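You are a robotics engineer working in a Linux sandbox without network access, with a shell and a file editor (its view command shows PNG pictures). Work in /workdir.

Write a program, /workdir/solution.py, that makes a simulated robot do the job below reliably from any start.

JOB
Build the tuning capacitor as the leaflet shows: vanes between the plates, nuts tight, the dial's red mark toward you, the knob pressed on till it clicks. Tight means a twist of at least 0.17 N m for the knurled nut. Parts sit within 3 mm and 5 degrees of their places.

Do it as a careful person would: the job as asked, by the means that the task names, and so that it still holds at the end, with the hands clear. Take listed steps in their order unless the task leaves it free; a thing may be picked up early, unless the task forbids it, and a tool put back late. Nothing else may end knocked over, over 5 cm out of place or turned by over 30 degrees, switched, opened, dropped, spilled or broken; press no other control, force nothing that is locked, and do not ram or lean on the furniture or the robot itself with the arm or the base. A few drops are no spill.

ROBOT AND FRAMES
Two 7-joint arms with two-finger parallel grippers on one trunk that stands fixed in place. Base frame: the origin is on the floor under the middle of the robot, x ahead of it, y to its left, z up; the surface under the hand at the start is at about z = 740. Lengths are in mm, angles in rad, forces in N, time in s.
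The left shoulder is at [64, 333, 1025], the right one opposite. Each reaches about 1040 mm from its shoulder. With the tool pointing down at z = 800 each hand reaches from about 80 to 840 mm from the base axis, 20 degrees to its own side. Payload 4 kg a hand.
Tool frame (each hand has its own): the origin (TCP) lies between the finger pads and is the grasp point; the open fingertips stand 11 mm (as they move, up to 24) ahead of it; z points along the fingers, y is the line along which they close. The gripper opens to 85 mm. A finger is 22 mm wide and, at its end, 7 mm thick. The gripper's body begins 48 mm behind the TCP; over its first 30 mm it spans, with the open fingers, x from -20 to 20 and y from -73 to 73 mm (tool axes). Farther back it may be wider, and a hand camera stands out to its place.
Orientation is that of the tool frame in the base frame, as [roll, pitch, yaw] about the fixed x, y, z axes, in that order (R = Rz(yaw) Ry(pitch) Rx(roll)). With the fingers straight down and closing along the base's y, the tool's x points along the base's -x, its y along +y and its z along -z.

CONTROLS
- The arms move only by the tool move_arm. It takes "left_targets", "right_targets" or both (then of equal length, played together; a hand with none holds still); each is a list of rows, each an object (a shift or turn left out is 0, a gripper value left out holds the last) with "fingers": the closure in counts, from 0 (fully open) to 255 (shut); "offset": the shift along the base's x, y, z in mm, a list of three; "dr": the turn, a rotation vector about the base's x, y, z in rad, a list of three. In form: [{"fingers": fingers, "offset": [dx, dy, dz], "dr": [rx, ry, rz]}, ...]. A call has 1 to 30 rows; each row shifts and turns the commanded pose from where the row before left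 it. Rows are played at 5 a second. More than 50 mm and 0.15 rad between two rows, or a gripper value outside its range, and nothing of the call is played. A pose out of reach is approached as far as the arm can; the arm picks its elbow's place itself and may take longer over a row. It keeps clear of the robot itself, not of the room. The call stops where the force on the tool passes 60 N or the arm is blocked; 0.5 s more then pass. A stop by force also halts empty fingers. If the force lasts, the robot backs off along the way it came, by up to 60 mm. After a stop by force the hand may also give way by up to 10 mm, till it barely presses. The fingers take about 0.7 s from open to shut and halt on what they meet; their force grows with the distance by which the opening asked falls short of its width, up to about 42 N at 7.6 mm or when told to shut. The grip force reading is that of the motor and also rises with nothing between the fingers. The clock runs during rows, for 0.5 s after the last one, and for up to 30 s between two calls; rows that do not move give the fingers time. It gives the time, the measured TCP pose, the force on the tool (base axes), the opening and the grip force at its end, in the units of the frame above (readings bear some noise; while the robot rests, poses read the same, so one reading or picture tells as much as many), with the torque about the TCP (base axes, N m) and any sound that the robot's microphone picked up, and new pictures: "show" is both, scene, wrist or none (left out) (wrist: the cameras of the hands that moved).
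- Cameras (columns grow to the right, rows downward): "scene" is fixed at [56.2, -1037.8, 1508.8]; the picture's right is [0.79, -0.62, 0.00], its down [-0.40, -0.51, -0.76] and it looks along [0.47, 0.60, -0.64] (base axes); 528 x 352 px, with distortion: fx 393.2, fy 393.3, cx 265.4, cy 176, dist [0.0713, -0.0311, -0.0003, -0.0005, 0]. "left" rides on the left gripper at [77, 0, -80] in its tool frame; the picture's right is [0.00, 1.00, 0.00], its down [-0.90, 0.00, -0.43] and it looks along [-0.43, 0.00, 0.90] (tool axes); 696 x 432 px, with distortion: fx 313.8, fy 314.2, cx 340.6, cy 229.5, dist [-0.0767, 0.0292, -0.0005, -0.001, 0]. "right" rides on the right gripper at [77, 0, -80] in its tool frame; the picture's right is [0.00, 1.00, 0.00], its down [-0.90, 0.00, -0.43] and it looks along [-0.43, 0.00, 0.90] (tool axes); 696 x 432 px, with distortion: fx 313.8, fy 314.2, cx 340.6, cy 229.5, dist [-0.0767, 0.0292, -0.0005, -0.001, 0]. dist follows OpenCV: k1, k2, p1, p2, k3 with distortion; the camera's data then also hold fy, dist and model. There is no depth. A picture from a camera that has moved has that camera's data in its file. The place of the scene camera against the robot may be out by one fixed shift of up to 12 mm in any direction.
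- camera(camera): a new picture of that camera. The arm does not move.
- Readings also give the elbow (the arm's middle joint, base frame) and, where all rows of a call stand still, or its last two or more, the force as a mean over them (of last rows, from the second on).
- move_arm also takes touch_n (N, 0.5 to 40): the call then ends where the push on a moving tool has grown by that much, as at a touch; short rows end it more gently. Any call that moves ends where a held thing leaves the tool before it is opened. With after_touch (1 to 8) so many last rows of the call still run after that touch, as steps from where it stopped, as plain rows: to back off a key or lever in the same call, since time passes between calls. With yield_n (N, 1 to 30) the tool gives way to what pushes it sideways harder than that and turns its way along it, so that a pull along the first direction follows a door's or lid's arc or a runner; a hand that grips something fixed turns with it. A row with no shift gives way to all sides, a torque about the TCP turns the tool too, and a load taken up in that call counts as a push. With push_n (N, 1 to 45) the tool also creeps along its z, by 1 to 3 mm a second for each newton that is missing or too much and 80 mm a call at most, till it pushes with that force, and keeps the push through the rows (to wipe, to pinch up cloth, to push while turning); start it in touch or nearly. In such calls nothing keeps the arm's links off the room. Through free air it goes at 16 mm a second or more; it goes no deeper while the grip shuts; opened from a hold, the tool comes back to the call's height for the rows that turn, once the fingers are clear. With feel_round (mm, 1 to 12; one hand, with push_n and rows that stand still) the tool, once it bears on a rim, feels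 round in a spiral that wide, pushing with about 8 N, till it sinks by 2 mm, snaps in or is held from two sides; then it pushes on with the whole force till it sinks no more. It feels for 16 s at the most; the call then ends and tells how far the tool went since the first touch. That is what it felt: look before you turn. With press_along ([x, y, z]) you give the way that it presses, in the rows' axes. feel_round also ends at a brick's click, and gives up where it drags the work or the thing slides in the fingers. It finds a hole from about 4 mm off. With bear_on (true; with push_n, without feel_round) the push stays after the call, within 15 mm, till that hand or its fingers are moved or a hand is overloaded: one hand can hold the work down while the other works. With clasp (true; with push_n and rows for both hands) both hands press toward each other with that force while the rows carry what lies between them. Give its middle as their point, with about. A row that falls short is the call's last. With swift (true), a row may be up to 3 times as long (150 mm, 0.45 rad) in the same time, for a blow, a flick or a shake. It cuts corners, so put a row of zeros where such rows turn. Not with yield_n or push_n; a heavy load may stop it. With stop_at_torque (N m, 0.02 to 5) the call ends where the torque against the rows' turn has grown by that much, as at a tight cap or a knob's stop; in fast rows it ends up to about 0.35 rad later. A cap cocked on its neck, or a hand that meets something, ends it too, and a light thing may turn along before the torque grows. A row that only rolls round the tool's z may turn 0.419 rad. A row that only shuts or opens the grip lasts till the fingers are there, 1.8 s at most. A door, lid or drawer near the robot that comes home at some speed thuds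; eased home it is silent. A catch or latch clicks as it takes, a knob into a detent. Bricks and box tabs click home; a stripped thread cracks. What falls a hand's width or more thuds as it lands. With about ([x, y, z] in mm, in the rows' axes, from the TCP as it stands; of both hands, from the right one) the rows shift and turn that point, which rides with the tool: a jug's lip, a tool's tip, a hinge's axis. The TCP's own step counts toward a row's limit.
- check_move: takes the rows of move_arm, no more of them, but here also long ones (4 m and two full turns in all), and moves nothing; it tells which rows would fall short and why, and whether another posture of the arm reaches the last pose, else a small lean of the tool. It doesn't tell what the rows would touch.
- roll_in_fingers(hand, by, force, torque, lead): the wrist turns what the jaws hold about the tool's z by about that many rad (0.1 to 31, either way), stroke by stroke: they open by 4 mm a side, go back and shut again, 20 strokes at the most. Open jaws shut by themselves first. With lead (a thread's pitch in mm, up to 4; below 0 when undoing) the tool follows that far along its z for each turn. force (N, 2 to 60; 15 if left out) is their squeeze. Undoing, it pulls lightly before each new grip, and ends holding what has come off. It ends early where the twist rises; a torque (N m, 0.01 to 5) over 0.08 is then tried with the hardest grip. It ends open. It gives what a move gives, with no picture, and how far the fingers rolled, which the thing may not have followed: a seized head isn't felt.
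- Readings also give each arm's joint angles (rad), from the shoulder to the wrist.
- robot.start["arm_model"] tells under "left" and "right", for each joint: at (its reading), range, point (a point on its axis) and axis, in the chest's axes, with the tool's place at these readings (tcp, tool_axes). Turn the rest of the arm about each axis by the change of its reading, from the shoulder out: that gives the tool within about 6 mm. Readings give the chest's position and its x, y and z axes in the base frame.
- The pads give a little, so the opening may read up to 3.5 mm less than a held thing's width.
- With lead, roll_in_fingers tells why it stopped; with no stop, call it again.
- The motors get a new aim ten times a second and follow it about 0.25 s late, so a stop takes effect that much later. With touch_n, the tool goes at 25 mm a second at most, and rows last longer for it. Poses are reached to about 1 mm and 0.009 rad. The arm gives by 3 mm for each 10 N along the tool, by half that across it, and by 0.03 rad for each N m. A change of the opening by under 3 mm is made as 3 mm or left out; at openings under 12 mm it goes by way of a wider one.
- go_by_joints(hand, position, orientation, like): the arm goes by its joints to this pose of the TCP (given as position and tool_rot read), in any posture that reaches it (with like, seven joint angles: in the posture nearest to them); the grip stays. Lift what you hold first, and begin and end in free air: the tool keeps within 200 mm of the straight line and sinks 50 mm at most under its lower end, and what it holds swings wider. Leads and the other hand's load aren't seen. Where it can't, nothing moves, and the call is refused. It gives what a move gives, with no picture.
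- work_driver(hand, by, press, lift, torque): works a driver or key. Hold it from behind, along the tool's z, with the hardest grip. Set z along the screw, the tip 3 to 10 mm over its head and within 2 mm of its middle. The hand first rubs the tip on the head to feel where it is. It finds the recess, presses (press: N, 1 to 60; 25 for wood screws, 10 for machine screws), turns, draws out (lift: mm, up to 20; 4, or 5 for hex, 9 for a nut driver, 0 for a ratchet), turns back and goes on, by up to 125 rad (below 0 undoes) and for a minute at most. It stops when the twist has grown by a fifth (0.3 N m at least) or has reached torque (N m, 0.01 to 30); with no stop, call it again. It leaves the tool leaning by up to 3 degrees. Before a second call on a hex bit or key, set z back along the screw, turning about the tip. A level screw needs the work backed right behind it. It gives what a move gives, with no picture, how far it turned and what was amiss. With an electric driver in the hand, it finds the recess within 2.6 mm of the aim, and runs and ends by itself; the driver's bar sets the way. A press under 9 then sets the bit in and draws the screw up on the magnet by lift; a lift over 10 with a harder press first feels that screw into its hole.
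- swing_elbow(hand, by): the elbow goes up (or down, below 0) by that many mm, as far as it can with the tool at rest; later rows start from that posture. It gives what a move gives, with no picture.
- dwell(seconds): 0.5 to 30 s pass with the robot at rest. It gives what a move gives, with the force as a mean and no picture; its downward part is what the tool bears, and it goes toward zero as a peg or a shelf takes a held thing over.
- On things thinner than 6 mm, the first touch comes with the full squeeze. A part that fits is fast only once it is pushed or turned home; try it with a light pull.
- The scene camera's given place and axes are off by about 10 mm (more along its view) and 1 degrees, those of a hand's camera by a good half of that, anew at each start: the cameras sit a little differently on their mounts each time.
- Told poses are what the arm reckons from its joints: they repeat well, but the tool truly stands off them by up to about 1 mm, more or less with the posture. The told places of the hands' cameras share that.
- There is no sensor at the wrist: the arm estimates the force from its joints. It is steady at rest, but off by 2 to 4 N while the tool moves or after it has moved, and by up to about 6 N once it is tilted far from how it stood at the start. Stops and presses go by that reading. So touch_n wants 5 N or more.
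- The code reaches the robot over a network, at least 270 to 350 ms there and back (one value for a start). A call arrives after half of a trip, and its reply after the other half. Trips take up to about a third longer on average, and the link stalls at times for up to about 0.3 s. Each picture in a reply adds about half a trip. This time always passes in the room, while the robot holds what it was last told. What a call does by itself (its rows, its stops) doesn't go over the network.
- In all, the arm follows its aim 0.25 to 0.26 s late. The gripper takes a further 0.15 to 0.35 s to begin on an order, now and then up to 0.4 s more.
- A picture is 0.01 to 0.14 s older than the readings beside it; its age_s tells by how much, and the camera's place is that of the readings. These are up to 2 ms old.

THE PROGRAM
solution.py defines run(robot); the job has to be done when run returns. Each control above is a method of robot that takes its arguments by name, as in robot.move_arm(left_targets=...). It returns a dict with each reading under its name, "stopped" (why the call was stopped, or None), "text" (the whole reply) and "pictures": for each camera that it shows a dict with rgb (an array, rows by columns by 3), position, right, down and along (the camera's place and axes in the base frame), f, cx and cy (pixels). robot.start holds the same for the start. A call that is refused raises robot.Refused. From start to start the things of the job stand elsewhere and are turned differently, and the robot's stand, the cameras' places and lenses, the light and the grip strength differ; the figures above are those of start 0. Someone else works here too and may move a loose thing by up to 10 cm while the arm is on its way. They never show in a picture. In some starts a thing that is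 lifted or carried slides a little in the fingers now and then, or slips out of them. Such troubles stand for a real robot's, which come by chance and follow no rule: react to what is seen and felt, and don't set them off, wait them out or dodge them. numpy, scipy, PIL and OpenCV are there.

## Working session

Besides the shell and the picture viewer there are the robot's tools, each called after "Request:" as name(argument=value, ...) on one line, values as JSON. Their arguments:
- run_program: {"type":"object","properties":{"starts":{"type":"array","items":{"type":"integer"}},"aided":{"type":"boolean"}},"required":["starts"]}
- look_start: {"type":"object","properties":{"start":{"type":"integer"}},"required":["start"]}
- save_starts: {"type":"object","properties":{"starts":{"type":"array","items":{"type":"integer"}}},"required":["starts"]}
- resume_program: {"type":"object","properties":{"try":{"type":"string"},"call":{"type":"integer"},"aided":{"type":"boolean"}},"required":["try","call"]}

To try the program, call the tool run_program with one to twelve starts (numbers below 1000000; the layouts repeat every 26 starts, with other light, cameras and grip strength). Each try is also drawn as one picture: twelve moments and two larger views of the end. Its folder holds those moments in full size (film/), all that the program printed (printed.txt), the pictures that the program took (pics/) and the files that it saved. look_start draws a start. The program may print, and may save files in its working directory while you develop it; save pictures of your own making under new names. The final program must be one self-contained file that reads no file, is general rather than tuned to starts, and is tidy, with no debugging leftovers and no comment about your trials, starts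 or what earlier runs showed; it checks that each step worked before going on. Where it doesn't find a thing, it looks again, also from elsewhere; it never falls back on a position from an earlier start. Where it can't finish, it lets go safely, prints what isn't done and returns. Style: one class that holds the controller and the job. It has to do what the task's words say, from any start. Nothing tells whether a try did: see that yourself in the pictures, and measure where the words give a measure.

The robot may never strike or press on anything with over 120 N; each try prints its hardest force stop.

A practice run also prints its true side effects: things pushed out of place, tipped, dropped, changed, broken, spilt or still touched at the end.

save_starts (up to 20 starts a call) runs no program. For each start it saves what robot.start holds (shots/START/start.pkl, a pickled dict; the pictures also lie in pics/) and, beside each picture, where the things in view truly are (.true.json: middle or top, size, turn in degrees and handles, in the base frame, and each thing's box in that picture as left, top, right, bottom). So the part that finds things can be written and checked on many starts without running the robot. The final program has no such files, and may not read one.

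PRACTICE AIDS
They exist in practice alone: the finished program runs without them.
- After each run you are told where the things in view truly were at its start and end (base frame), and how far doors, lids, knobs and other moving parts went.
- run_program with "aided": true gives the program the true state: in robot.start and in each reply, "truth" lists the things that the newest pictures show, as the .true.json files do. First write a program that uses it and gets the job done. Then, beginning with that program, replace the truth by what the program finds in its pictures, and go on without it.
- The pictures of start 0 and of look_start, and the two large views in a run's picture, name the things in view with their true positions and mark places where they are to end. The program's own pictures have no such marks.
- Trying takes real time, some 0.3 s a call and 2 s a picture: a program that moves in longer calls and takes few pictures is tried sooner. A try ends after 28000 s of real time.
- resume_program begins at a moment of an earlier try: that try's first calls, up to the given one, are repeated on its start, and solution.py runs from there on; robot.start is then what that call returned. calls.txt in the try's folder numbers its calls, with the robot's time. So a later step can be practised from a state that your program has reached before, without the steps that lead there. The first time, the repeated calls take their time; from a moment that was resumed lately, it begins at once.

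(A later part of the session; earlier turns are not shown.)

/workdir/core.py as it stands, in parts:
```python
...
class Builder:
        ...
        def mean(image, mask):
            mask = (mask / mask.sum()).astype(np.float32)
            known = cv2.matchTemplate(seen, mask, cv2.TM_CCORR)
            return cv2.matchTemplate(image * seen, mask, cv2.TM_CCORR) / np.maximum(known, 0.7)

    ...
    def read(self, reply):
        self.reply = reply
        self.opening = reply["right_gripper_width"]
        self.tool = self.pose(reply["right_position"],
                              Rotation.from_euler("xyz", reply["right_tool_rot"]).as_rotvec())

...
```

```bash
cd /workdir && cat src/60_pick.py
```

```text
    # ------------------------------------------------------------------ picking

    def obstacles(self, but=None):
        things = self.assembly() + [(part.kind, part.pose) for part in self.loose if part is not but]
        return np.vstack([self.clutter] + [self.surface(kind, pose) for kind, pose in things])

    def clearance(self, tool, opening, points):
        """How near the hand comes to these points on its way down to a pose."""
        local = self.apply(np.linalg.inv(tool), points)
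        local = local[np.hypot(local[:, 0], local[:, 1]) < 125, None]
        low, high = np.vstack([self.gripper_boxes(opening), BODY]).transpose(1, 0, 2)
        return float(np.maximum((local - high).max(-1), (low - local)[..., :2].max(-1)).min(initial=50))

    def symmetric(self, part):
        """Whether a part looks the same however it is turned on the bench."""
        return (part.kind, self.quarters(part.pose)) in (("nut", 0), ("nut", 2), ("knob", 0), ("knob", 2), ("dial", 2))

    def grasp(self, part, points, any_way=False):
        """The best pose of the tool for taking a part, with its clearance, lean and merit.

        Unless any way will do, the fingers close along an upright part's x, so that they pass the posts later.
        """
        quarters, options = self.quarters(part.pose), []
        x, y, tip, width = (UPSET_GRIPS if quarters else GRIPS)[part.kind]
        if self.symmetric(part):
            ways = [(spin, 1, 0 if quarters else 90) for spin in range(0, 360, 10)]
        elif quarters:
            ways = [(0, side, yaw) for side in (1, -1) for yaw in (0, 180)]
        else:
            turns = (0,) if x or y else range(-90, 90, 10) if any_way else range(-20, 21, 10)
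            ways = [(0, side, 90 * side + turn) for side in (1, -1) for turn in turns]
        for spin, side, yaw in ways:
            place = self.place(part.kind, part.pose) @ self.pose(turn=(0, 0, np.radians(spin)))
            square = place @ self.upright((x, side * y, tip + self.tip_length(width)), np.radians(yaw))
            wrist = self.coordinates(square)[3] - self.azimuth(square)
            tool = self.reachable(square, self.tip_length(width))
            tool = self.shifted(tool, max(0, tip - self.lowest(np.linalg.inv(place) @ tool, width + 9),
                                          self.bench + 1.2 - self.lowest(tool, width + 9)))
            room = self.clearance(tool, width + 9, points)
            merit = (min(room, 7) - 80 * abs(tool[:3, 1] @ place[:3, 2]) - 0.02 * abs(yaw % 180 - 90)
                     - 0.1 * (side < 0) - 0.1 * abs(np.cos(wrist)))
            if 0.5 < wrist < 2 * np.pi - 0.5:
                options.append(SimpleNamespace(part=part, pose=place @ self.rest(part.kind, quarters), tool=tool,
                                               width=width, room=room, lean=np.hypot(*tool[:2, 2]), merit=merit))
        return max(options, key=lambda option: option.merit)

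    def plan(self, part):
        """The grasp for fitting a part, or else one that will do for bringing it to a better place."""
        points = self.obstacles(part)
        grasp, other = self.grasp(part, points), self.grasp(part, points, any_way=True)
        fit = grasp.lean < 0.015 and grasp.room > -2 and not self.quarters(part.pose)
        grasp.direct, other.direct = True, False
        return grasp if fit and (grasp.room > 1.5 or other.room < grasp.room + 1) else other

    def choose(self, kind):
        """The grasp of the part to take next: upright, with room round it, and near the jig before the stack grows."""
        return max((self.plan(part) for part in self.loose if part.kind == kind), default=None,
                   key=lambda grasp: min(grasp.room, 4) - 5 * self.quarters(grasp.pose)
                   - np.linalg.norm((grasp.pose - self.jig)[:2, 3]) / 100)

    def hover(self, grasp):
        """Goes above a grasp with the fingers open for it.  Tells whether it got there."""
        return self.travel(self.shifted(grasp.tool, 45 if grasp.room > 0 else 75), opening=grasp.width + 9)

    def stands_over(self, grasp):
        return np.linalg.norm((grasp.tool - self.aim)[:2, 3]) < 20 and grasp.tool[:3, 0] @ self.aim[:3, 0] > 0.85

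    def look_again(self, part):
        """The part as it lies now, or None if it is gone.  Also notes the parts round it afresh."""
        view = self.look()
        found = [self.identify(view, part.kind, self.level(self.place(part.kind, part.pose)))]
        found = self.distinct(filter(None, found + self.parts_in(view, part.pose[:2, 3], 120)))
        others = [other for other in self.loose if other is not part]
        self.loose = found + [other for other in others if self.apart(other, found)]
        if len(self.loose) <= len(others):
            self.heap = self.surface(part.kind, part.pose)
            self.clutter = np.vstack([self.clutter, self.heap])
        return next((other for other in found if other.kind == part.kind
                     and np.linalg.norm((other.pose - part.pose)[:2, 3]) < 25), None)

    def approach(self, grasp):
        """Goes above a part and looks again.  Gives the grasp for it as it lies now, or None if it is gone."""
        for _ in range(2):
            part = self.look_again(grasp.part) if self.hover(grasp) else None
            self.note("approach", grasp.part.kind, grasp.part.pose, part and part.pose, part and part.score, grasp.room, grasp.lean, len(self.loose))
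            if part is None:
                return None
            grasp = self.plan(part)
            if self.stands_over(grasp):
                break
        return grasp

    def take(self, grasp):
        """Grips a part, notes its pose in the tool frame and lifts it a little.  Tells whether it has it."""
        part, grasp.held = grasp.part, None
        if grasp.room < -2 or not (self.stands_over(grasp) or self.hover(grasp)):
            return False
        wary = {"touch_n": 8, "step": 5} if grasp.room < 3 else {}
        if (self.move(self.reachable(grasp.tool @ self.pose((0, 0, -26))), opening=grasp.width + 9, **wary)
                and self.move(grasp.tool @ self.pose((0, 0, -8)), step=5, touch_n=8)
                and self.move(grasp.tool, step=3, touch_n=8)):
            grasp.held = np.linalg.inv(self.tool) @ grasp.pose
            self.fingers(0)
        self.note("take", part.kind, grasp.held, self.opening, np.linalg.inv(grasp.tool) @ self.tool)
        if grasp.held is not None and self.holds(grasp):
            self.carried = grasp
            self.loose = [other for other in self.loose if other is not part]
        else:
            self.fingers(grasp.width + 9)
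        self.move(self.reachable(self.shifted(self.aim, 25)), step=10)
        return self.carried is not None

    def easy_spots(self, step):
        """Points of the bench round the jig that the arm reaches with ease."""
        spots = self.grid(self.jig[:2, 3], 420, self.bench, step).reshape(-1, 3)
        return spots[abs(np.linalg.norm((spots - self.shoulder)[:, :2], axis=1) - 510) < 150]

    def free_place(self, part):
        """A place within easy reach with bare bench round it, as near to the part as may be."""
        places = self.easy_spots(20.0)
        room = cKDTree(self.obstacles(part)[:, :2]).query(places[:, :2])[0]
        room = np.minimum(room, np.linalg.norm(places - self.jig[:3, 3], axis=1) - 80)
        best = places[np.argmax(np.minimum(room, 70) - np.linalg.norm(places - part.pose[:3, 3], axis=1) / 20)]
        return self.pose(best, (0, 0, self.heading(part.pose)))

    def set_down(self):
        """Puts the carried part on a free place of the bench, an overturned one where it can be tipped."""
        grasp, part = self.carried, self.carried.part
        quarters, part.pose = self.quarters(grasp.pose), self.tool @ grasp.held
        place = self.tipping_place(part) if quarters else self.free_place(part)
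        part.pose = place @ self.rest(part.kind, quarters)
        tool = part.pose @ np.linalg.inv(grasp.held)
        if self.travel(self.shifted(tool, 60)):
            self.move(self.shifted(tool, 0.3), step=3, touch_n=12)
        self.note("set down", part.kind, place, np.linalg.inv(tool) @ self.tool)
        self.let_go(grasp.width)
        self.rise(70)
        self.loose.append(part)

    def straddle(self, heap, points):
        """A pose and an opening with which the fingers come down on either side of a heap, clear of these points."""
        middle, options = heap.mean(0), []
        points = points[np.linalg.norm((points - middle)[:, :2], axis=1) < 200]
        for spot in self.random.choice(heap, 600):
            tip, opening = self.random.uniform(3, max(3, spot[2] - self.bench - 3)), self.random.uniform(45, 75)
            tool = self.reachable(self.upright((*spot[:2], self.bench + tip + self.tip_length(0)),
                                               self.azimuth(self.pose(spot)) + self.random.uniform(0.7, 5.6)))
            room = min(self.clearance(tool, opening, np.vstack([points, heap])), self.clearance(tool, 30, points) + 2)
            cost = np.linalg.norm((spot - middle)[:2]) / 8 + tip / 6 + np.std(heap @ tool[:3, 1]) / 2
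            options.append((min(room, 4) - cost, tool, opening))
        return max(options, key=lambda option: option[0])[1:]

    def pull_out(self, kind, heap, but=None):
        """Grips whatever lies at these points and puts it on a free place, laying it over if it stands on edge."""
        self.clutter = self.clutter[cKDTree(heap[:, :2]).query(self.clutter[:, :2])[0] > 10]
        tool, opening = self.straddle(heap, self.obstacles(but))
        if self.travel(self.shifted(tool, 90), opening=opening):
            self.move(tool, step=5, touch_n=8)
        self.note("pull out", heap.mean(0), tool, opening, np.linalg.inv(tool) @ self.tool)
        if self.tool[2, 3] < tool[2, 3] + 15:
            self.fingers(0)
            self.note("pull width", self.opening)
            out = (self.aim - self.jig)[:3, 3] * (1, 1, 0)
            if np.linalg.norm(out) < 90:
                clear = self.shifted(self.aim, 3)
                self.move(clear, self.pose(25 * out / np.linalg.norm(out)) @ clear, step=3, touch_n=10)
            self.rise(90, step=6)
            place = self.free_place(SimpleNamespace(pose=self.aim))
            over = self.upright((*place[:2, 3], tool[2, 3] + 1), self.azimuth(place) + np.pi)
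            self.travel(self.shifted(over, 45))
            if self.opening < 14:
                lean = np.copysign(0.8, (over - self.jig)[:3, 3] @ over[:3, 1])
                over = self.shifted(over, 14) @ self.pose(turn=(lean, 0, 0))
            self.move(over, step=6, touch_n=8)
            self.fingers(self.opening + 20)
            self.move(self.aim @ self.pose((0, 0, -45)), step=8)
        self.rise(CRUISE)
        self.upset.add(kind)
        self.survey()

    def relocate(self, grasp):
        """Brings a part to a better place, by pulling it out if it cannot be gripped as planned."""
        if self.take(grasp):
            self.set_down()
        else:
            self.pull_out(grasp.part.kind, self.surface(grasp.part.kind, grasp.part.pose), grasp.part)

    def make_room(self):
        """Moves aside any part that the finished stack would keep the fingers from."""
        stack = np.vstack([self.surface(kind, self.jig @ self.pose(seat)) for kind, seat in STEPS[:11]])
        for _ in range(4):
            hemmed = [part for part in self.loose if self.grasp(part, stack).room < 3
                      and (part.kind not in ("plate", "vane") or part.pose[2, 2] < 0.99)]
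            if not hemmed:
                return
            grasp = self.approach(self.plan(hemmed[0]))
            if grasp:
                self.relocate(grasp)

    def pick(self, kind):
        """Takes a part of this kind, upright and gripped as it is to be fitted."""
        surveys = misses = 0
        for _ in range(24):
            grasp = self.choose(kind)
            if grasp is None:
                surveys += 1
                if surveys > 6:
                    break
                if surveys > 1 and self.heap is not None:
                    self.pull_out(kind, self.heap)
                else:
                    self.survey()
                continue
            grasp = self.approach(grasp)
            if grasp is None or (self.quarters(grasp.pose) and self.tip_over(grasp.part)):
                continue
            if not grasp.direct or misses == 2:
                self.relocate(grasp)
                misses = 0
            elif self.take(grasp):
                return grasp
            else:
                misses += 1
        raise RuntimeError(f"no {kind} could be found and picked up")

    # ------------------------------------------------------------------ righting parts that have fallen over

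    def columns(self, but):
        """The obstacles, thinned out and filled in down to the bench, with what stands on it taken to be tall."""
        tops = np.vstack([self.obstacles(but), self.standing + (0, 0, 45)])
        tops = tops[np.linalg.norm((tops - self.shoulder)[:, :2], axis=1) < 800]
        tops[:, 2] = np.minimum(tops[:, 2], self.bench + 250)
        tops = tops[np.argsort(-tops[:, 2])]
        tops = tops[np.unique(np.round(tops[:, :2] / 7), axis=0, return_index=True)[1]]
        points = np.vstack([tops - (0, 0, depth) for depth in range(0, 250, 14)])
        return points[points[:, 2] > self.bench]

    def leeway(self, tool, opening, points):
        """The clearance of a leaning hand, or less if the arm is nearly stretched or folded there."""
        return min(self.clearance(tool, opening, points), (175 - abs(self.overreach(tool) + 235)) / 2)

    def tipping(self, part, place, points):
        """The leaning grasp with which an overturned part on this place can be tipped toward upright."""
        kind, (_, y, tip, width), (lead, lean, _) = part.kind, UPSET_GRIPS[part.kind], TIPPING[part.kind]
        frame, options = place @ self.pose(turn=(0, 0, np.pi * (kind in ("plate", "vane")))), []
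        across = 60 * (0.7 - abs(np.cos(self.heading(frame) - self.azimuth(frame)) + 0.15))
        for side in {y, -y}:
            tool = (frame @ self.pose((lead, side, tip), (0, lean, 0)) @ self.upright((0, 0, 0), np.pi)
                    @ self.pose((-11, 0, -self.tip_length(width))))
            options.append(SimpleNamespace(part=part, pose=place @ self.rest(kind, self.quarters(part.pose)),
                                           frame=frame, tool=tool, width=width,
                                           room=min(across, self.leeway(tool, width + 9, points))))
        return max(options, key=lambda option: option.room)

    def turned(self, position, bearings):
        """Places at a position, turned either way from the arm's reach by these degrees."""
        azimuth = self.azimuth(self.pose(position))
        return [self.pose(position, (0, 0, azimuth + sign * turn)) for turn in np.radians(bearings) for sign in (1, -1)]

    def roomiest(self, part, points, bearings, room):
        """The nearest place on which the part lies free and room(place) is ample, or else the roomiest."""
        tree, best = cKDTree(points[:, :2]), (-np.inf, self.free_place(part))
        spots = self.easy_spots(30.0)
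        spots = spots[(tree.query(spots[:, :2])[0] > 35) & (np.linalg.norm(spots - self.jig[:3, 3], axis=1) > 130)]
        for spot in sorted(spots, key=lambda spot: np.linalg.norm(spot - part.pose[:3, 3])):
            near = points[tree.query_ball_point(spot[:2], 80)]
            for place in self.turned(spot, bearings):
                bare = self.footprint(part.kind, place, near).min(initial=50) - 10
                if bare > best[0]:
                    best = max(best, (min(bare, room(place)), place), key=lambda option: option[0])
            if best[0] > 12:
                break
        self.note("roomiest", *best)
        return best

    def tipping_place(self, part):
        points = self.columns(part)
        return self.roomiest(part, points, (90, 110, 70), lambda place: self.tipping(part, place, points).room)[1]

    def landing(self, grasp, points):
        """Where a part is best let go leaning the other way: the room there, the place, and the tool's pose."""
        kind, (_, forth, back) = grasp.part.kind, TIPPING[grasp.part.kind]
        turn = self.pose((0 if kind in ROUND else 18, 0, 0), (0, -forth - back, 0)) @ np.linalg.inv(grasp.frame)
        low = min(self.surface(kind, turn @ grasp.pose)[:, 2].min(), self.lowest(turn @ grasp.tool, grasp.width) - 1.5)
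        leave = self.shifted(turn @ grasp.tool, -low)

        def room(frame):
            return min(self.leeway(frame @ self.pose((x, 0, 0)) @ leave, grasp.width + 9, points) for x in (0, -40))

        space, frame = self.roomiest(grasp.part, points, (7, 22, 37, 52, 67, 82), room)
        return space, frame, frame @ leave

    def tip_over(self, part):
        """Takes an overturned part where it lies and tips it toward upright.  Tells whether there was room to try."""
        place, points = self.place(part.kind, part.pose), self.columns(part)
        places = [self.level(place)]
        if self.symmetric(part):
            places = self.turned(places[0][:3, 3], (90, 105, 120, 135, 75))
        grasp = max((self.tipping(part, where, points) for where in places), key=lambda option: min(option.room, 12))
        self.note("tip over", part.kind, self.quarters(part.pose), place, grasp.room)
        if grasp.room < 3 or place[2, 2] < 0.995 or place[2, 3] > self.bench + 3:
            return False
        room, frame, leave = self.landing(grasp, points)
        if room < 3:
            raise RuntimeError(f"there is no room to right the {part.kind}")
        if self.take(grasp):
            between = [where @ self.upright((0, 0, CRUISE), np.pi) for where in (grasp.frame, frame)]
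            self.move(self.shifted(grasp.tool, 70), *between, self.shifted(leave, 90), self.shifted(leave, 20))
            self.move(leave, step=2, touch_n=8)
            self.note("tipped", np.linalg.inv(leave) @ self.tool, self.reply["right_joint angles"], self.reply["right_elbow"])
            self.let_go(grasp.width + 2)
            if part.kind in ROUND:
                part.pose = frame @ self.rest(part.kind, self.quarters(part.pose) - 1)
            else:
                self.move(self.pose(-40 * frame[:3, 0]) @ self.aim, step=4)
                part.pose = frame @ self.pose(turn=(0, 0, np.pi * (part.kind not in ("plate", "vane"))))
            self.loose.append(part)
        self.rise(CRUISE)
        return True
```

```bash
cd /workdir && cat src/70_fit.py src/80_job.py; cat tail_a.py; cat dev.py; cat off.py; cat t33.py
```

```text
    # ------------------------------------------------------------------ fitting the parts

    def in_hand(self, view, kind, held):
        """The held part's pose in the tool frame as a picture shows it, or None if it has slid in the fingers."""
        turn = 0.06 * (kind == "vane")
        spread = (1, 1, 1, 0.06, 0.04, 0.02) if kind in ("plate", "bridge") else (1, 1, 0.15, 0.01, 0.01, turn)
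        pose, quality = self.fit(view, kind, view.tool @ held, spread, self.assembly()[:1])
        seen = np.linalg.inv(view.tool) @ pose
        self.note("in hand", kind, quality, np.linalg.inv(held) @ seen)
        return seen if quality > 0.47 and np.linalg.norm((seen - held)[:2, 3]) < 1.8 else None

    def jig_behind(self, view, kind, held):
        """The jig's pose as this picture shows it, past the held part and the stack."""
        covers = self.assembly()[1:] + [(kind, view.tool @ held)]
        pose, quality = self.fit(view, "jig", self.jig, (0.3, 0.3, 0, 0, 0, 0.002), covers, reaches=(2.5, 2))
        self.note("jig", quality, np.linalg.inv(self.jig) @ pose)
        return pose if quality > 0.4 else self.jig

    def height(self, held):
        return (self.tool @ held)[2, 3] - self.bench

    def circle(self, radius):
        """Bears down lightly and goes round in a small spiral, so that a caught hole finds its post."""
        turns = np.arange(1, 25)
        radii = radius * np.minimum(np.minimum(turns / 12 + 0.2, 1), (24 - turns) / 2)
        offsets = np.column_stack([radii * np.cos(0.85 * turns), radii * np.sin(0.85 * turns), -0.7 - turns / 24])
        self.move(*(self.pose(offset) @ self.aim for offset in offsets), free=False)

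    def lower(self, held, goal, enough, step, touch, radii):
        """Lowers the held part toward a height, easing it past what it catches on.  Tells whether it got low enough."""
        for radius in (*radii, None):
            self.move(self.shifted(self.aim, self.bench + goal - (self.aim @ held)[2, 3]),
                      step=step, touch_n=touch, free=False)
            self.note("lowered", np.linalg.inv(self.jig) @ self.tool @ held)
            if self.height(held) < enough or radius is None:
                break
            self.circle(radius)
            self.aim[2, 3] = self.tool[2, 3]
        return self.height(held) < enough

    def thread(self, kind, held, seat, wary):
        """Sets the held part on its post or shaft.  Gives its pose in the tool frame, or None.

        It is looked at beside the jig, above it and once it is on; if wary, a part that has slid is given up.
        """
        def over(jig, gap):
            return jig @ self.pose((*seat[:2], ENTRY[kind] + gap)) @ np.linalg.inv(held)

        def check():
            view = self.look()
            seen = self.in_hand(view, kind, held)
            return view, held if seen is None and not wary else seen

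        way = (self.tool - over(self.jig, 0))[:3, 3] * (1, 1, 0)
        self.travel(self.pose(110 * way / np.linalg.norm(way)) @ over(self.jig, 15))
        held = check()[1]
        if held is None:
            return None
        self.travel(over(self.jig, 15))
        for _ in range(2):
            self.move(over(self.jig, 8), step=20)
            view, held = check()
            if held is None:
                return None
            jig = self.jig_behind(view, kind, held)
            self.move(over(jig, 5), step=5)
            self.move(over(jig, 1.5), step=3)
            self.note("aligned", np.linalg.inv(over(jig, 1.5)) @ self.tool)
            if self.lower(held, *THREADED[kind], 1.5, 6, (0.9, 1.4, 2)) and check()[1] is not None:
                self.move(self.pose((*(self.tool - self.aim)[:2, 3], 0)) @ self.aim, free=False)
                return held
            self.move(self.shifted(self.aim, ENTRY[kind] + 6 - self.height(held)), step=5)
        return None

    def slide_down(self, kind, held, seat):
        """Lowers a threaded part as near to its seat as the stack lets the fingers and the jig the palm go."""
        gap, lowest_tool = (5, 48) if kind == "plate" else (1, 59)
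        goal = max(seat[2] + gap, lowest_tool - held[2, 3])
        self.carried = None
        self.lower(held, goal, goal + 2, 4, 12, (0.6, 0.9))
        self.let_go(GRIPS[kind][3])
        self.rise(145)

    def roll(self, axis, angle, torque):
        """Turns a nut and brings the open fingers back round it.  Tells whether the twist rose to the torque."""
        self.carried = None
        self.read(self.robot.roll_in_fingers(hand="right", by=angle, force=30, torque=torque, lead=0.8))
        tight = "rose to" in (self.reply["stopped"] or "")
        self.aim = self.tool.copy()
        self.move(self.upright((*axis, self.bench + 109), self.heading(self.tool)), step=3, opening=36, free=False)
        return tight

    def screw_down(self):
        """Runs a nut down its thread and gives it what twist the grip can.  Tells whether it is tight."""
        axis = self.tool[:2, 3]
        tight = any(self.roll(axis, 7.8, torque) for torque in [0.22] * 8 + [0.19] * 2)
        if tight:
            self.roll(axis, 1.5, 0.3)
        self.rise(145)
        return tight

    def press_home(self):
        """Presses on the knob with the shut fingertips, harder each time.  Tells whether it clicked."""
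        above = self.jig @ self.upright((0, 0, 141), np.pi / 2)
        self.let_go(GRIPS["knob"][3])
        self.rise(145)
        self.fingers(0)
        for force in (26, 34, 44):
            self.move(above, step=5)
            self.move(self.shifted(above, -8), step=1.5, touch_n=6, free=False)
            self.play([{}] * 12, push_n=force)
            self.note("pressed", force, self.tool[2, 3] - self.bench, self.reply["right_contact_force"])
            self.aim, clicked = self.tool.copy(), bool(self.reply.get("heard"))
            if clicked:
                break
        self.move(self.shifted(above, 20), step=10)
        self.fingers(50)
        return clicked

    def on_jig(self, kind, seat):
        """The pose of a part that sits the right way round on its post or shaft, at its seat or above it, or None."""
        spread = (0.5, 0.5, 2, 0.03, 0.03, 0 if kind in ROUND else 0.05)
        for yaw in (None, 90, 270):
            if yaw is not None:
                self.travel(self.viewpoint(self.apply(self.jig, seat), yaw, 230), opening=85)
            view = self.look()
            for height in np.arange(seat[2], ENTRY[kind] + 1, 4.5):
                place = self.jig @ self.pose((*seat[:2], height))
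                pose, quality = self.fit(view, kind, place, spread, self.assembly(), reaches=(3, 2, 2))
                self.note("seated", kind, quality, np.linalg.inv(place) @ pose, height - seat[2], yaw)
                if quality > 0.45 and np.linalg.norm((pose - place)[:2, 3]) < 2.5 and -4.5 < (pose - place)[2, 3] < 3:
                    facing = self.red_mark(view, pose) if kind == "dial" else pose
                    if facing is not None and facing[:3, 0] @ self.jig[:3, 0] > 0.9:
                        return pose
        return None

    def regrip(self, kind, pose, held):
        """Shuts the fingers again on a part that sits on the jig."""
        tool = self.level(pose) @ self.pose((0, 0, pose[2, 3] - self.bench)) @ np.linalg.inv(held)
        tool = self.shifted(tool, max(0, self.bench + 59 - tool[2, 3]))
        self.travel(self.shifted(tool, max(0, self.bench + 135 - tool[2, 3])), opening=GRIPS[kind][3] + 7)
        self.move(tool, step=4, touch_n=8)
        self.fingers(0)

    # ------------------------------------------------------------------ the job

    def bring(self, kind, seat):
        """Fetches a part and sets it on its post or shaft.  Gives its pose in the tool frame.

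        One that will not go on is put back and taken afresh, and one that is lost is looked for.
        """
        for attempt in range(8):
            grasp = None
            try:
                if not self.surveyed:
                    self.survey()
                    self.make_room()
                grasp = self.pick(kind)
                held = self.thread(kind, grasp.held, seat, wary=attempt < 4)
                if held is not None:
                    return held
                self.note("PUT BACK", kind)
                self.upset.add(kind)
                self.rise(CRUISE + 50)
                self.set_down()
            except LookupError:
                self.note("LOST")
                if grasp and np.linalg.norm((self.tool - self.jig)[:2, 3]) < 60:
                    self.let_go(grasp.width)
                    self.rise(CRUISE)
                    pose = self.on_jig(kind, seat)
                    if pose is not None:
                        self.regrip(kind, pose, grasp.held)
                        return grasp.held
        raise RuntimeError(f"the {kind} would not go on")

    def finish(self, kind, held, seat):
        """Takes a threaded part home in the way that it needs.  Tells whether that worked, as far as can be felt."""
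        if kind == "nut":
            return self.screw_down()
        if kind == "knob":
            return self.press_home()
        self.slide_down(kind, held, seat)
        return True

    def fit_part(self, kind, seat):
        """Does one of the leaflet's steps and checks that the part is home."""
        held = self.bring(kind, seat)
        for _ in range(4):
            done = self.finish(kind, held, seat)
            pose = self.on_jig(kind, seat)
            if pose is None:
                self.note("NOT ON JIG", kind)
                self.upset.add(kind)
                self.survey()
                if kind in self.missing():
                    break
                held = self.bring(kind, seat)
            elif done and pose[2, 3] < self.bench + seat[2] + 3:
                self.fitted.append(SimpleNamespace(kind=kind, pose=self.jig @ self.pose(seat)))
                return
            else:
                self.note("REGRIP", kind, done)
                self.regrip(kind, pose, held)
        raise RuntimeError(f"the {kind} is not home")

    def build(self):
        """Takes the left hand out of the way, finds the jig and works through the leaflet."""
        self.robot.move_arm(left_targets=[{"offset": [0, 36, 0]}] * 5)
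        if not (self.find_jig() and self.calibrate()):
            raise RuntimeError("the jig was not found")
        for kind, seat in STEPS:
            self.fit_part(kind, seat)

    def withdraw(self):
        """Lays down whatever the hand still carries and takes the hand clear of the work."""
        self.aim = self.tool.copy()
        try:
            if self.carried:
                self.rise(CRUISE + 50)
                self.set_down()
        except LookupError:
            print("The part fell while it was being laid down.")
        self.let_go(self.opening)
        self.rise(CRUISE + 80)

    def work(self):
        try:
            self.build()
            print("The capacitor is built.")
        except Exception as trouble:
            left = ", ".join(kind for kind, _ in STEPS[len(self.fitted):])
            print(f"Not finished: {trouble}. Still to be fitted: {left}.")
        self.withdraw()


def run(robot):
    Builder(robot).work()
def run(robot):
    b=Dev(Counter(robot))
    guard(b,b.work)
import pickle, time, traceback
np.set_printoptions(suppress=True, linewidth=220, precision=2)
def pv(T): return np.r_[T[:3,3].round(2),np.degrees(Rotation.from_matrix(T[:3,:3]).as_rotvec()).round(2)]
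def fm(w):
    if isinstance(w,np.ndarray): return '['+' '.join('%.2f'%x for x in (pv(w) if w.shape==(4,4) else w.ravel()))+']'
    if isinstance(w,(list,tuple)): return '('+' '.join(fm(x) for x in w)+')'
    if isinstance(w,float): return '%.2f'%w
    return str(w)
class Counter:
    def __init__(s,robot,n=0): s.r=robot; s.n=n
    def __getattr__(s,k):
        f=getattr(s.r,k)
        if k in('start','Refused'): return f
        def g(**kw):
            s.n+=1; return f(**kw)
        return g
class Dev(Builder):
    @property
    def calls(self): return self.robot.n
    def note(self,*w):
        open('log.txt','a').write(' '.join(['[%d t%.0f]'%(self.calls,self.reply['t'])]+[fm(x) for x in w])+'\n')
    def read(self,r):
        super().read(r)
        if hasattr(self,'aim'):
            x=[l for l in r['text'].split('\n') if not l.startswith(('left_','right_','chest','t:','right joints','left joints','stopped:'))]
            x=[l for l in x if l.strip()]
            x=[l for l in x if l!=r['stopped']]; st=(r['stopped'] or '').replace("the force on the tool changed by as much as was asked; the commanded pose now lies on the row's line, as far along as the tool got",'TOUCH').replace(' (right hand)','')
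            if st or x: self.note('   >',st,x,'F',r['right_contact_force'],'w',self.opening,'at',self.tool[:3,3]-(0,0,self.bench))
    def state(self): return {k:v for k,v in self.__dict__.items() if k not in('robot','reply','outlines')}
    def make_view(self,pic):
        pickle.dump((pic,{k:v for k,v in self.reply.items() if k!='pictures'},{k:v for k,v in self.state().items() if k!='clutter'}),open('v%03d.pkl'%self.calls,'wb'))
        return super().make_view(pic)
    def save(self): pickle.dump(self.state(),open('state%d.pkl'%self.calls,'wb'))
    def fit_part(self,kind,seat):
        self.save(); self.note('== step',len(self.fitted),kind)
        super().fit_part(kind,seat)
def load(robot,f):
    import re
    b=Dev.__new__(Dev); b.robot=Counter(robot,int(re.findall(r'\d+',f)[-1]))
    b.__dict__.update(pickle.load(open('/workdir/runs/'+f,'rb')))
    b.outlines={k:[b.outline(s,c) for _,_,s,c in L] for k,L in SHAPES.items()}
    b.__dict__.setdefault('upset',set()); b.__dict__.setdefault('surveyed',True)
    b.read(robot.start)
    return b
def guard(b,f):
    try: f(); b.save(); print('DONE',b.calls)
    except Exception as e:
        b.note('FAILED',traceback.format_exc()); print('FAILED step',len(b.fitted),'call',b.calls,repr(e)); b.save()
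import pickle,numpy as np,cv2,glob,json
from core import *
import core
inv=np.linalg.inv
def mk(start=0,he=None):
    b=Builder.__new__(Builder); st=pickle.load(open(f'shots/{start}/start.pkl','rb'))
    T=np.eye(4); T[:3,:3]=Rotation.from_euler('xyz',st['right_tool_rot']).as_matrix(); T[:3,3]=st['right_position']
    b.told_mount=inv(T)@b.camera_pose(st['pictures']['right']); b.mount=b.told_mount.copy()
    if he is not None: b.mount=b.told_mount@b.pose(he[:3],he[3:])
    b.outlines={k:[b.outline(s,c) for _,_,s,c in L] for k,L in SHAPES.items()}
    b.bench=740.; b.st=st
    return b
def lv(b,f):
    pic,r=pickle.load(open(f,'rb')); return b.make_view(pic,r['right_gripper_width'])
def draw(b,v,items,sc=4,size=(150,110),ctr=None):
    px=[];ed=[]
    for kind,pose,*cov in items:
        rows=b.model_edges(v,kind,pose,cov[0] if cov else ())
        if len(rows)==0: continue
        px.append(b.edge_pixels(v,pose,rows)[0]); e=b.find_edges(v,pose,rows,2); ed.append(e.pixels[e.weight>.15])
    px=np.vstack(px) if px else np.array([[340,300.]]); ed=np.vstack(ed) if ed else px
    c=(px.min(0)+px.max(0))/2 if ctr is None else np.array(ctr); o=np.round(c-np.array(size)/2)
    M=np.array([[sc,0,-o[0]*sc+(sc-1)/2],[0,sc,-o[1]*sc+(sc-1)/2]])
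    im=cv2.warpAffine(((v.rgb/255)**.8*255).astype(np.uint8),M,(int(size[0]*sc),int(size[1]*sc)),flags=cv2.INTER_CUBIC)
    for P,col in((ed,(255,0,255)),(px,(0,255,0))):
        for p in P@M[:,:2].T+M[:,2]: cv2.circle(im,(int(p[0]*8),int(p[1]*8)),8,col,-1,cv2.LINE_AA,3)
    return im[::-1,::-1]
def sheet(ims,nc,f='tmp/a.png'):
    ims=list(ims)
    while len(ims)%nc: ims.append(ims[0]*0)
    cv2.imwrite(f,np.vstack([np.hstack(ims[i:i+nc]) for i in range(0,len(ims),nc)])[...,::-1])
def txt(im,s):
    im=np.ascontiguousarray(im); cv2.putText(im,s,(3,16),0,.5,(255,255,0),1,cv2.LINE_AA); return im
def pv(T): return np.r_[T[:3,3].round(2),np.degrees(Rotation.from_matrix(T[:3,:3]).as_rotvec()).round(2)]
np.set_printoptions(suppress=True,linewidth=200)
def lb(f):
    pic,r,d=pickle.load(open(f,'rb')); b=Builder.__new__(Builder); b.__dict__.update(d); b.reply=r
    b.outlines={k:[b.outline(s,c) for _,_,s,c in L] for k,L in SHAPES.items()}; b.clutter=np.empty((0,3)); b.__dict__.setdefault('upset',set())
    return b,b.make_view(pic)
def full(v,g=.8): return np.ascontiguousarray(((v.rgb/255)**g*255).astype(np.uint8)[::-1,::-1])
from off import *
import re,os
ims=[]
for d in sorted(glob.glob('runs/02[4-9]_*')+glob.glob('runs/03[03]_*')):
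    if not os.path.exists(d+'/log.txt'): continue
    m=re.findall(r'\[(\d+) t\d+\] seated dial',open(d+'/log.txt').read())
    if not m: continue
    b,v=lb('%s/v%03d.pkl'%(d,int(m[-1]))); place=b.jig@b.pose((0,0,81))
    pose,q=b.fit(v,'dial',place,(.5,.5,2,.03,.03,.05),b.assembly(),reaches=(3,2,2)); r=b.red_mark(v,pose)
    print(d[5:],round(q,2),None if r is None else round(np.degrees(b.heading(r)-b.heading(b.jig)),1),end='; ')
    if len(ims)<3: ims.append(draw(b,v,[('dial',pose)],2,(200,150)))
sheet(ims,3)
```

```bash
cd /workdir && ls runs/039_start11062 && ls runs/039_start11062/pics | wc -l && ls runs/039_start11062/pics | tr '\n' ' ' | head -c 3000; echo; head -c 600 runs/039_start11062/calls.txt; echo; wc runs/039_start11062/calls.txt; cat runs/039_start11062/pics/$(ls runs/039_start11062/pics | grep json | sed -n 30p); cat lg2.sh; cat tail_d2.py; cat tail_r.py; cat st.py
```

```text
calls.txt
film
film.png
pics
printed.txt
solution.py
230
000_left.json 000_left.png 000_right.json 000_right.png 000_scene.json 000_scene.png 002_right.json 002_right.png 005_right.json 005_right.png 007_right.json 007_right.png 010_right.json 010_right.png 013_right.json 013_right.png 016_right.json 016_right.png 018_right.json 018_right.png 021_right.json 021_right.png 024_right.json 024_right.png 027_right.json 027_right.png 030_right.json 030_right.png 033_right.json 033_right.png 036_right.json 036_right.png 039_right.json 039_right.png 048_right.json 048_right.png 051_right.json 051_right.png 056_right.json 056_right.png 063_right.json 063_right.png 066_right.json 066_right.png 075_right.json 075_right.png 079_right.json 079_right.png 084_right.json 084_right.png 090_right.json 090_right.png 092_right.json 092_right.png 101_right.json 101_right.png 104_right.json 104_right.png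 109_right.json 109_right.png 115_right.json 115_right.png 117_right.json 117_right.png 125_right.json 125_right.png 129_right.json 129_right.png 133_right.json 133_right.png 139_right.json 139_right.png 142_right.json 142_right.png 150_right.json 150_right.png 153_right.json 153_right.png 157_right.json 157_right.png 163_right.json 163_right.png 165_right.json 165_right.png 173_right.json 173_right.png 176_right.json 176_right.png 181_right.json 181_right.png 187_right.json 187_right.png 189_right.json 189_right.png 197_right.json 197_right.png 200_right.json 200_right.png 204_right.json 204_right.png 210_right.json 210_right.png 212_right.json 212_right.png 220_right.json 220_right.png 223_right.json 223_right.png 236_right.json 236_right.png 255_right.json 255_right.png 263_right.json 263_right.png 266_right.json 266_right.png 270_right.json 270_right.png 276_right.json 276_right.png 278_right.json 278_right.png 286_right.json 286_right.png 293_right.json 293_right.png 301_right.json 301_right.png 304_right.json 304_right.png 308_right.json 308_right.png 313_right.json 313_right.png 315_right.json 315_right.png 323_right.json 323_right.png 326_right.json 326_right.png 330_right.json 330_right.png 336_right.json 336_right.png 338_right.json 338_right.png 345_right.json 345_right.png 348_right.json 348_right.png 352_right.json 352_right.png 358_right.json 358_right.png 361_right.json 361_right.png 369_right.json 369_right.png 372_right.json 372_right.png 376_right.json 376_right.png 381_right.json 381_right.png 383_right.json 383_right.png 392_right.json 392_right.png 394_right.json 394_right.png 396_right.json 396_right.png 398_right.json 398_right.png 401_right.json 401_right.png 408_right.json 408_right.png 411_right.json 411_right.png 415_right.json 415_right.png 436_right.json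 436_right.png 439_right.json 439_right.png 441_right.json 441_right.png 453_right.json 453_right.png 455_right.json 455_right.png 467_right.json 467_right.png 480_right.json 480_right.png 483_right.json 483_right.png 490_right.json 490_right.png 493_right.json 493_right.png 497_right.json 497_right.png 515_right.json 515_right.png 517_right.json 
1 1.9 s move_arm
2 3.0 s move_arm
3 5.4 s move_arm
4 6.5 s move_arm
5 9.8 s move_arm
6 10.8 s move_arm
7 13.1 s move_arm
8 14.2 s move_arm
9 17.3 s move_arm
10 18.3 s move_arm
11 22.4 s move_arm
12 23.4 s move_arm
13 27.3 s move_arm
14 28.3 s move_arm
15 30.4 s move_arm
16 31.5 s move_arm
17 34.4 s move_arm
18 35.4 s move_arm
19 42.0 s move_arm
20 43.0 s move_arm
21 47.8 s move_arm
22 48.8 s move_arm
23 54.0 s move_arm
24 55.1 s move_arm
25 60.3 s move_arm
26 61.3 s move_arm
27 68.9 s move_arm
28 70.0 s move_arm
29 72.0 s move_arm
30 73.7 s move_arm
31 75.1 s move_arm
32 77.2 s move_arm
33 78.
  517  2068 10910 runs/039_start11062/calls.txt
{"position": [538.9, -519.6, 929.5], "right": [-0.9989, 0.0028, -0.0479], "down": [-0.0174, 0.9086, 0.4172], "along": [0.0447, 0.4176, -0.9075], "f": 313.8, "cx": 340.6, "cy": 229.5, "fy": 314.2, "dist": [-0.0767, 0.0292, -0.0005, -0.001, 0], "model": "radial", "age_s": 0.024}#!/bin/bash
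python3 lg.py "$@" | grep -v 'in hand\|pressed\|snap\|heap None\|lowered\|aligned\|LOST\|seated\|tipping place\|left the tool' | sed -E 's/ \[([0-9]+) t[0-9]+\]/ #\1/; s/([0-9])\.[0-9]+ /\1 /g; s/stopped in row [0-9]+: //' | cut -c1-${W:-150}
class Drop(Dev):
    def plan_drops(self):
        if not hasattr(self,'rng'):
            r=self.rng=np.random.default_rng(int(self.robot.start['pictures']['right']['rgb'].sum())%100000)
            a=list(r.choice(11,4,replace=False)); c=list(11+r.choice(5,3,replace=False))
            self.drops={a[0],a[1],c[0]}; self.over={a[2]:0,a[3]:1,c[1]:int(r.integers(2))}
    def thread(self,kind,held,seat,wary):
        n=len(self.fitted); self.plan_drops()
        if n in self.drops:
            self.drops.discard(n); r=self.rng; u=r.random()
            near=[p for p in self.loose if np.linalg.norm((p.pose-self.jig)[:2,3])<230]
            a=np.arctan2(*(self.tool-self.jig)[1::-1,3]); 
            if u<.55 and near: at=near[r.integers(len(near))].pose[:2,3]+r.normal(0,10,2); how='part'
            else: at=self.jig[:2,3]+r.uniform(70,120)*np.array([np.cos(a),np.sin(a)]); how='jig'
            T=self.aim.copy(); T[:2,3]=at-(self.aim@held)[:2,3]+self.aim[:2,3]; T[2,3]=self.bench+152
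            self.travel(T); self.note('DROP',kind,how,at); self.fingers(85)
        return super().thread(kind,held,seat,wary)
    def lower(self,held,*a):
        n=len(self.fitted); w=self.over.pop(n,None) if self.carried else None
        if w==0: self.note('DROP above'); self.fingers(self.opening+8)
        ok=super().lower(held,*a)
        if w==1: self.note('DROP threaded'); self.fingers(self.opening+8)
        return ok
def run(robot):
    b=Drop(Counter(robot))
    guard(b,lambda:(b.build(),b.withdraw()))
def run(robot):
    t=robot.start['t']
    def when(d,n): return float([l for l in open('/workdir/runs/'+d+'/calls.txt') if l.split()[0]==str(n)][0].split()[1])
    d,n,c=min(STATES,key=lambda s:abs(when(s[0],s[2])-t))
    print(d,n); b=load(robot,'%s/state%d.pkl'%(d,n)); b.robot.n=c; b.aim=b.tool.copy()
    if b.bare.ndim==2 and b.bare.shape[1]>3: b.bare=b.grid(b.jig[:2,3],520,b.bench,4.)[cv2.erode(b.bare.astype(np.uint8),np.ones((11,11)))>0]
    b.surveyed=False; b.heap=None; k=len(b.fitted)
    def go():
        kind,seat=STEPS[k]; b.bring(kind,seat)
    guard(b,go)
STATES=[('033_start46',417,426),('033_start49',309,309),('033_start50',291,291)]
```

```bash
cd /workdir && cat > t34.py <<'E'
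import cv2,numpy as np,sys
d=sys.argv[1]; ims=[]
for n in sys.argv[2:]:
    im=cv2.imread(f'runs/{d}/pics/{int(n):03d}_right.png')[::-1,::-1]
    im=((im/255)**.8*255).astype(np.uint8)
    c=im[40:280,235:475]
    c=cv2.resize(c,None,fx=1.6,fy=1.6,interpolation=cv2.INTER_CUBIC).copy()
    cv2.putText(c,n,(3,16),0,.6,(0,255,255),1,cv2.LINE_AA); ims.append(c)
while len(ims)%4: ims.append(ims[0]*0)
cv2.imwrite('tmp/a.png',np.vstack([np.hstack(ims[i:i+4]) for i in range(0,len(ims),4)]))
E
python3 t34.py 039_start11062 210 212 220 223 236 255 263 266 270 276 278 286; sed -n 210,280p runs/039_start11062/calls.txt | awk '{printf "%s:%s ",$1,$2}'
```

```text
210:410.7 211:412.6 212:414.0 213:416.4 214:417.5 215:419.2 216:420.9 217:422.4 218:424.2 219:425.6 220:427.6 221:428.7 222:430.7 223:431.9 224:432.9 225:434.1 226:435.4 227:439.2 228:440.2 229:441.4 230:443.6 231:445.4 232:447.3 233:448.3 234:454.6 235:455.6 236:457.5 237:459.1 238:460.6 239:462.4 240:463.9 241:469.9 242:470.9 243:472.9 244:474.8 245:480.5 246:482.5 247:484.0 248:486.2 249:487.2 250:490.4 251:492.0 252:493.4 253:495.6 254:497.1 255:499.1 256:500.1 257:502.1 258:503.2 259:504.2 260:505.4 261:506.6 262:508.8 263:509.9 264:511.1 265:513.4 266:515.0 267:516.8 268:517.9 269:521.0 270:522.0 271:524.3 272:526.0 273:527.5 274:529.3 275:530.7 276:532.9 277:533.9 278:536.1 279:537.1 280:538.1 
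```

View /workdir/tmp/a.png

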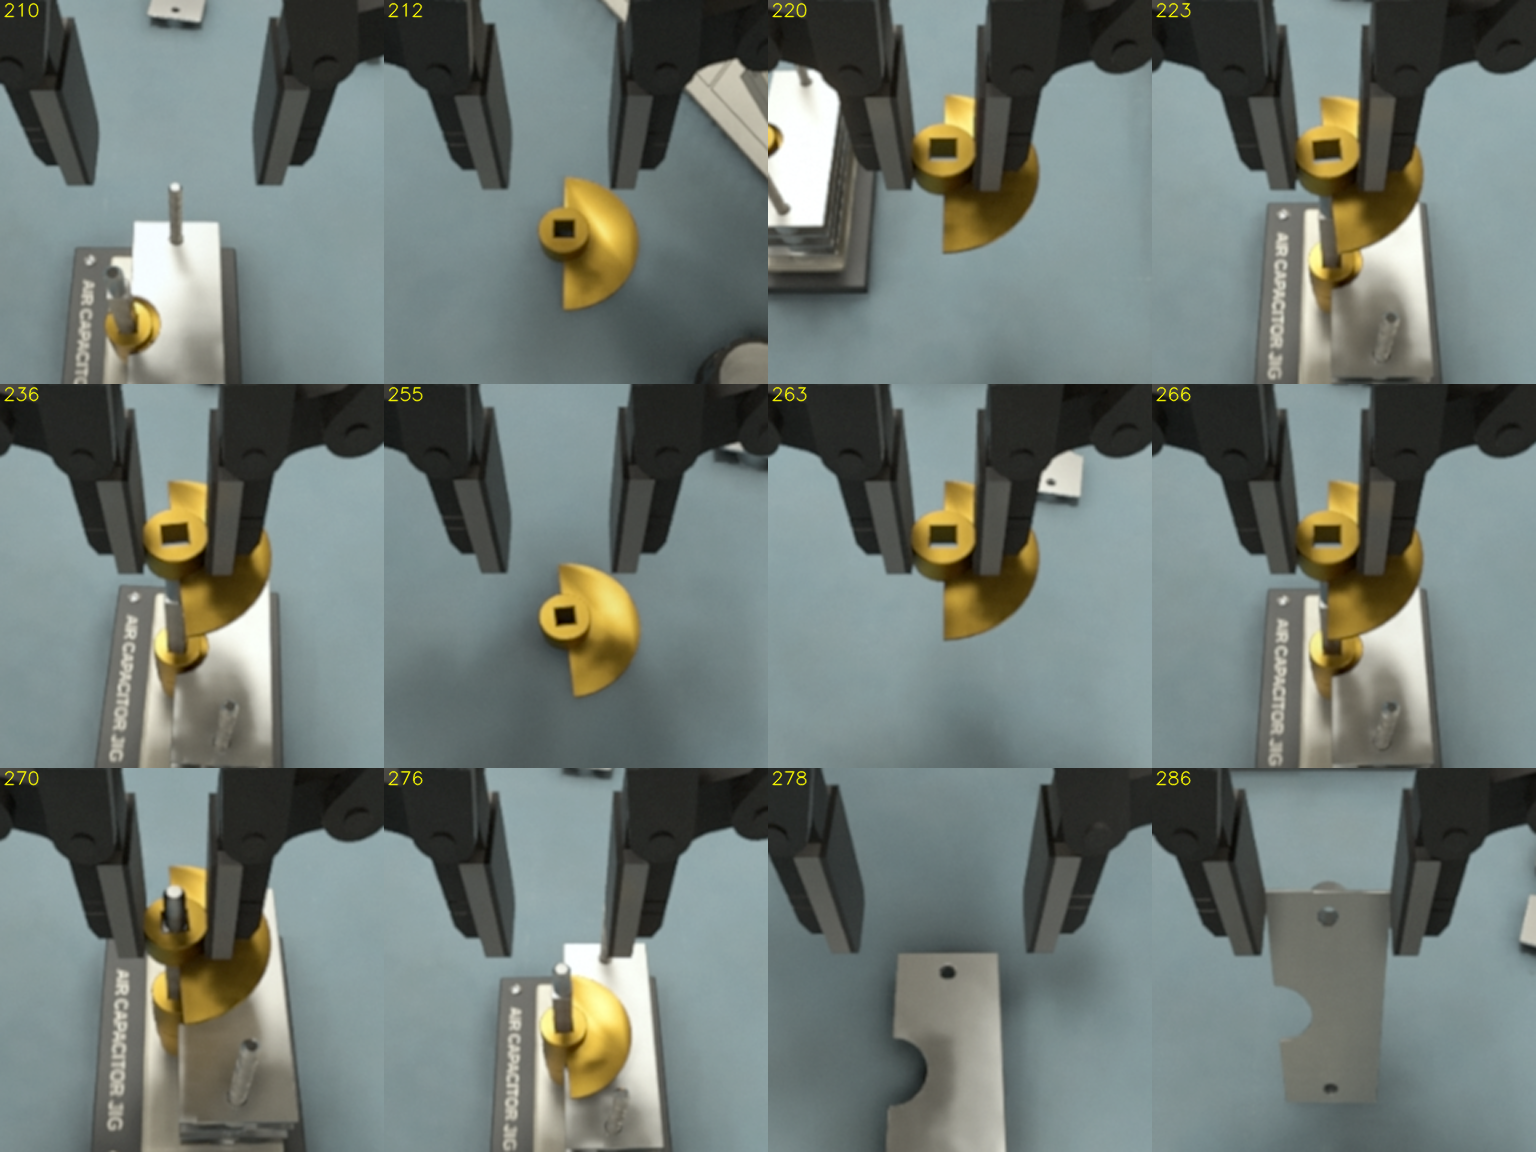

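```bash
cd /workdir && cat > t35.py <<'E'
import glob,re,numpy as np
np.set_printoptions(suppress=True,linewidth=200,precision=2)
for kind in ('vane','plate','bridge','dial'):
    rows=[];names=[]
    for f in sorted(glob.glob('runs/02[0-9]_*/log.txt')+glob.glob('runs/03*/log.txt')):
        for m in re.finditer(r'\[(\d+) t\d+\] seated %s (\S+) \[(.*?)\] (\S+) (\S+)'%kind,open(f).read()):
            q=float(m[2]); v=list(map(float,m[3].split()))
            if q>.45: rows.append([q]+v+[float(m[4])]); names.append((f[5:-8],m[1],m[5]))
    r=np.array(rows); print(kind,len(r),'mean',r.mean(0),'sd',r.std(0))
    for x,n in zip(r,names):
        if abs(x[6])>1.6 and kind!='dial': print('   ',n,x)
E
python3 t35.py
```

```text
vane 137 mean [ 0.85 -0.01 -0.04 -0.1  -0.33  0.32 -0.13  0.  ] sd [0.04 0.27 0.16 0.5  0.27 0.38 0.81 0.  ]
    ('025_start39', '68', 'None') [ 0.8   0.13  0.13  0.54 -0.27  0.77  1.89  0.  ]
    ('025_start39', '209', 'None') [ 0.73  0.18  0.02 -0.23 -0.65  0.77 -1.96  0.  ]
    ('025_start45', '68', 'None') [ 0.8  -0.14  0.06  0.9  -0.56  0.16 -1.65  0.  ]
    ('025_start45', '166', 'None') [ 0.76  0.05 -0.01  0.83 -0.55  0.49 -3.03  0.  ]
    ('025_start45', '281', 'None') [ 0.83  0.15  0.02  0.28 -0.34  0.53 -2.51  0.  ]
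    ('029_start38', '428', 'None') [ 0.92  0.07 -0.05  0.1  -0.22  0.61 -2.11  0.  ]
    ('033_start46', '97', 'None') [ 0.8   0.13 -0.03  0.1   0.23  0.68 -2.13  0.  ]
    ('033_start47', '181', 'None') [ 0.83  0.23 -0.46 -0.51  0.16  0.31 -1.67  0.  ]
    ('033_start47', '220', 'None') [ 0.91 -0.11  0.1  -0.58 -0.42 -0.26  1.7   0.  ]
plate 160 mean [ 0.91  0.03  0.25 -1.14  0.39  0.49  0.16  0.  ] sd [0.06 0.26 0.33 0.85 0.76 0.42 0.34 0.  ]
bridge 26 mean [ 0.94 -0.05 -0.28 -0.84  0.19 -0.34 -0.03  0.  ] sd [0.06 0.29 0.24 0.36 0.25 0.4  0.24 0.  ]
dial 23 mean [ 0.84  0.02 -0.26 -0.22 -0.4  -0.28  0.    0.  ] sd [0.04 0.29 0.21 0.39 0.32 0.21 0.08 0.  ]
```

```bash
cd /workdir && for s in 48 50 51; do echo == $s; grep -E 'seated vane|DROP|== step.*vane' runs/033_start$s/log.txt | cut -c1-120; done; ls runs/033_start50 | head -5; cat runs/033_start50/printed.txt; ls runs/033_start50/film
```

```text
== 48
[47 t100] == step 1 vane
[68 t137] seated vane 0.79 [-0.31 0.02 0.16 -0.27 0.08 -0.37] 0.00 None
[89 t172] == step 3 vane
[110 t208] seated vane 0.81 [-0.28 0.17 -0.35 -0.38 0.50 -0.35] 0.00 None
[131 t242] == step 5 vane
[139 t256] DROP vane part [389.90 -674.10]
[181 t364] seated vane 0.87 [0.08 -0.11 0.19 -0.28 0.04 -0.89] 0.00 None
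[195 t388] DROP above
[206 t407] == step 7 vane
[235 t469] seated vane 0.85 [0.11 0.03 -0.10 -0.21 0.42 0.05] 0.00 None
[243 t485] DROP plate jig [497.51 -420.13]
[273 t547] == step 9 vane
[294 t582] seated vane 0.85 [-0.39 -0.05 -0.13 -0.19 0.55 0.03] 0.00 None
[309 t615] DROP threaded
[364 t722] DROP threaded
[414 t1035] DROP nut part [588.14 -694.83]
== 50
[43 t102] DROP threaded
[58 t138] == step 1 vane
[87 t213] seated vane 0.87 [-0.26 0.18 -0.12 -0.71 -0.09 0.05] 0.00 None
[124 t301] == step 3 vane
[138 t325] DROP above
[142 t331] seated vane 0.78 [-0.36 0.27 0.34 -0.53 0.78 1.36] 0.00 None
[149 t345] seated vane 0.88 [-0.22 0.16 0.30 -0.85 0.51 0.81] 0.00 None
[178 t413] == step 5 vane
[199 t450] seated vane 0.86 [0.17 -0.14 -0.02 -0.43 0.23 0.07] 0.00 None
[220 t487] == step 7 vane
[228 t504] DROP vane jig [545.42 -547.37]
[270 t617] seated vane 0.88 [-0.36 0.16 0.12 -0.56 0.48 -0.17] 0.00 None
[291 t653] == step 9 vane
== 51
[49 t112] == step 1 vane
[70 t151] seated vane 0.92 [-0.06 -0.03 0.26 -0.34 0.48 -0.26] 0.00 None
[107 t228] == step 3 vane
[121 t258] DROP above
[125 t264] seated vane 0.89 [-0.14 -0.04 0.14 -0.25 0.42 0.42] 0.00 None
[132 t279] seated vane 0.80 [0.16 -0.22 -0.32 -0.01 0.40 0.70] 0.00 None
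[160 t366] DROP plate jig [558.99 -377.53]
[192 t448] == step 5 vane
[213 t486] seated vane 0.82 [-0.12 -0.21 -0.82 0.06 0.50 -0.41] 0.00 None
[234 t524] == step 7 vane
[255 t563] seated vane 0.86 [0.13 -0.27 -0.65 0.13 0.25 -0.40] 0.00 None
[270 t590] DROP threaded
[281 t609] == step 9 vane
[297 t651] DROP vane jig [560.48 -542.37]
[371 t861] seated vane 0.88 [-0.03 0.09 0.23 -0.33 0.63 -1.48] 0.00 None
[460 t1234] DROP above
[508 t1539] DROP dial jig [638.57 -582.00]
calls.txt
film
film.png
log.txt
pics
FAILED step 9 call 391 RuntimeError('no vane could be found and picked up')
00_0s.png
01_36s.png
02_77s.png
03_117s.png
04_177s.png
05_251s.png
06_315s.png
07_445s.png
08_614s.png
09_762s.png
10_900s.png
11_1010s.png
```

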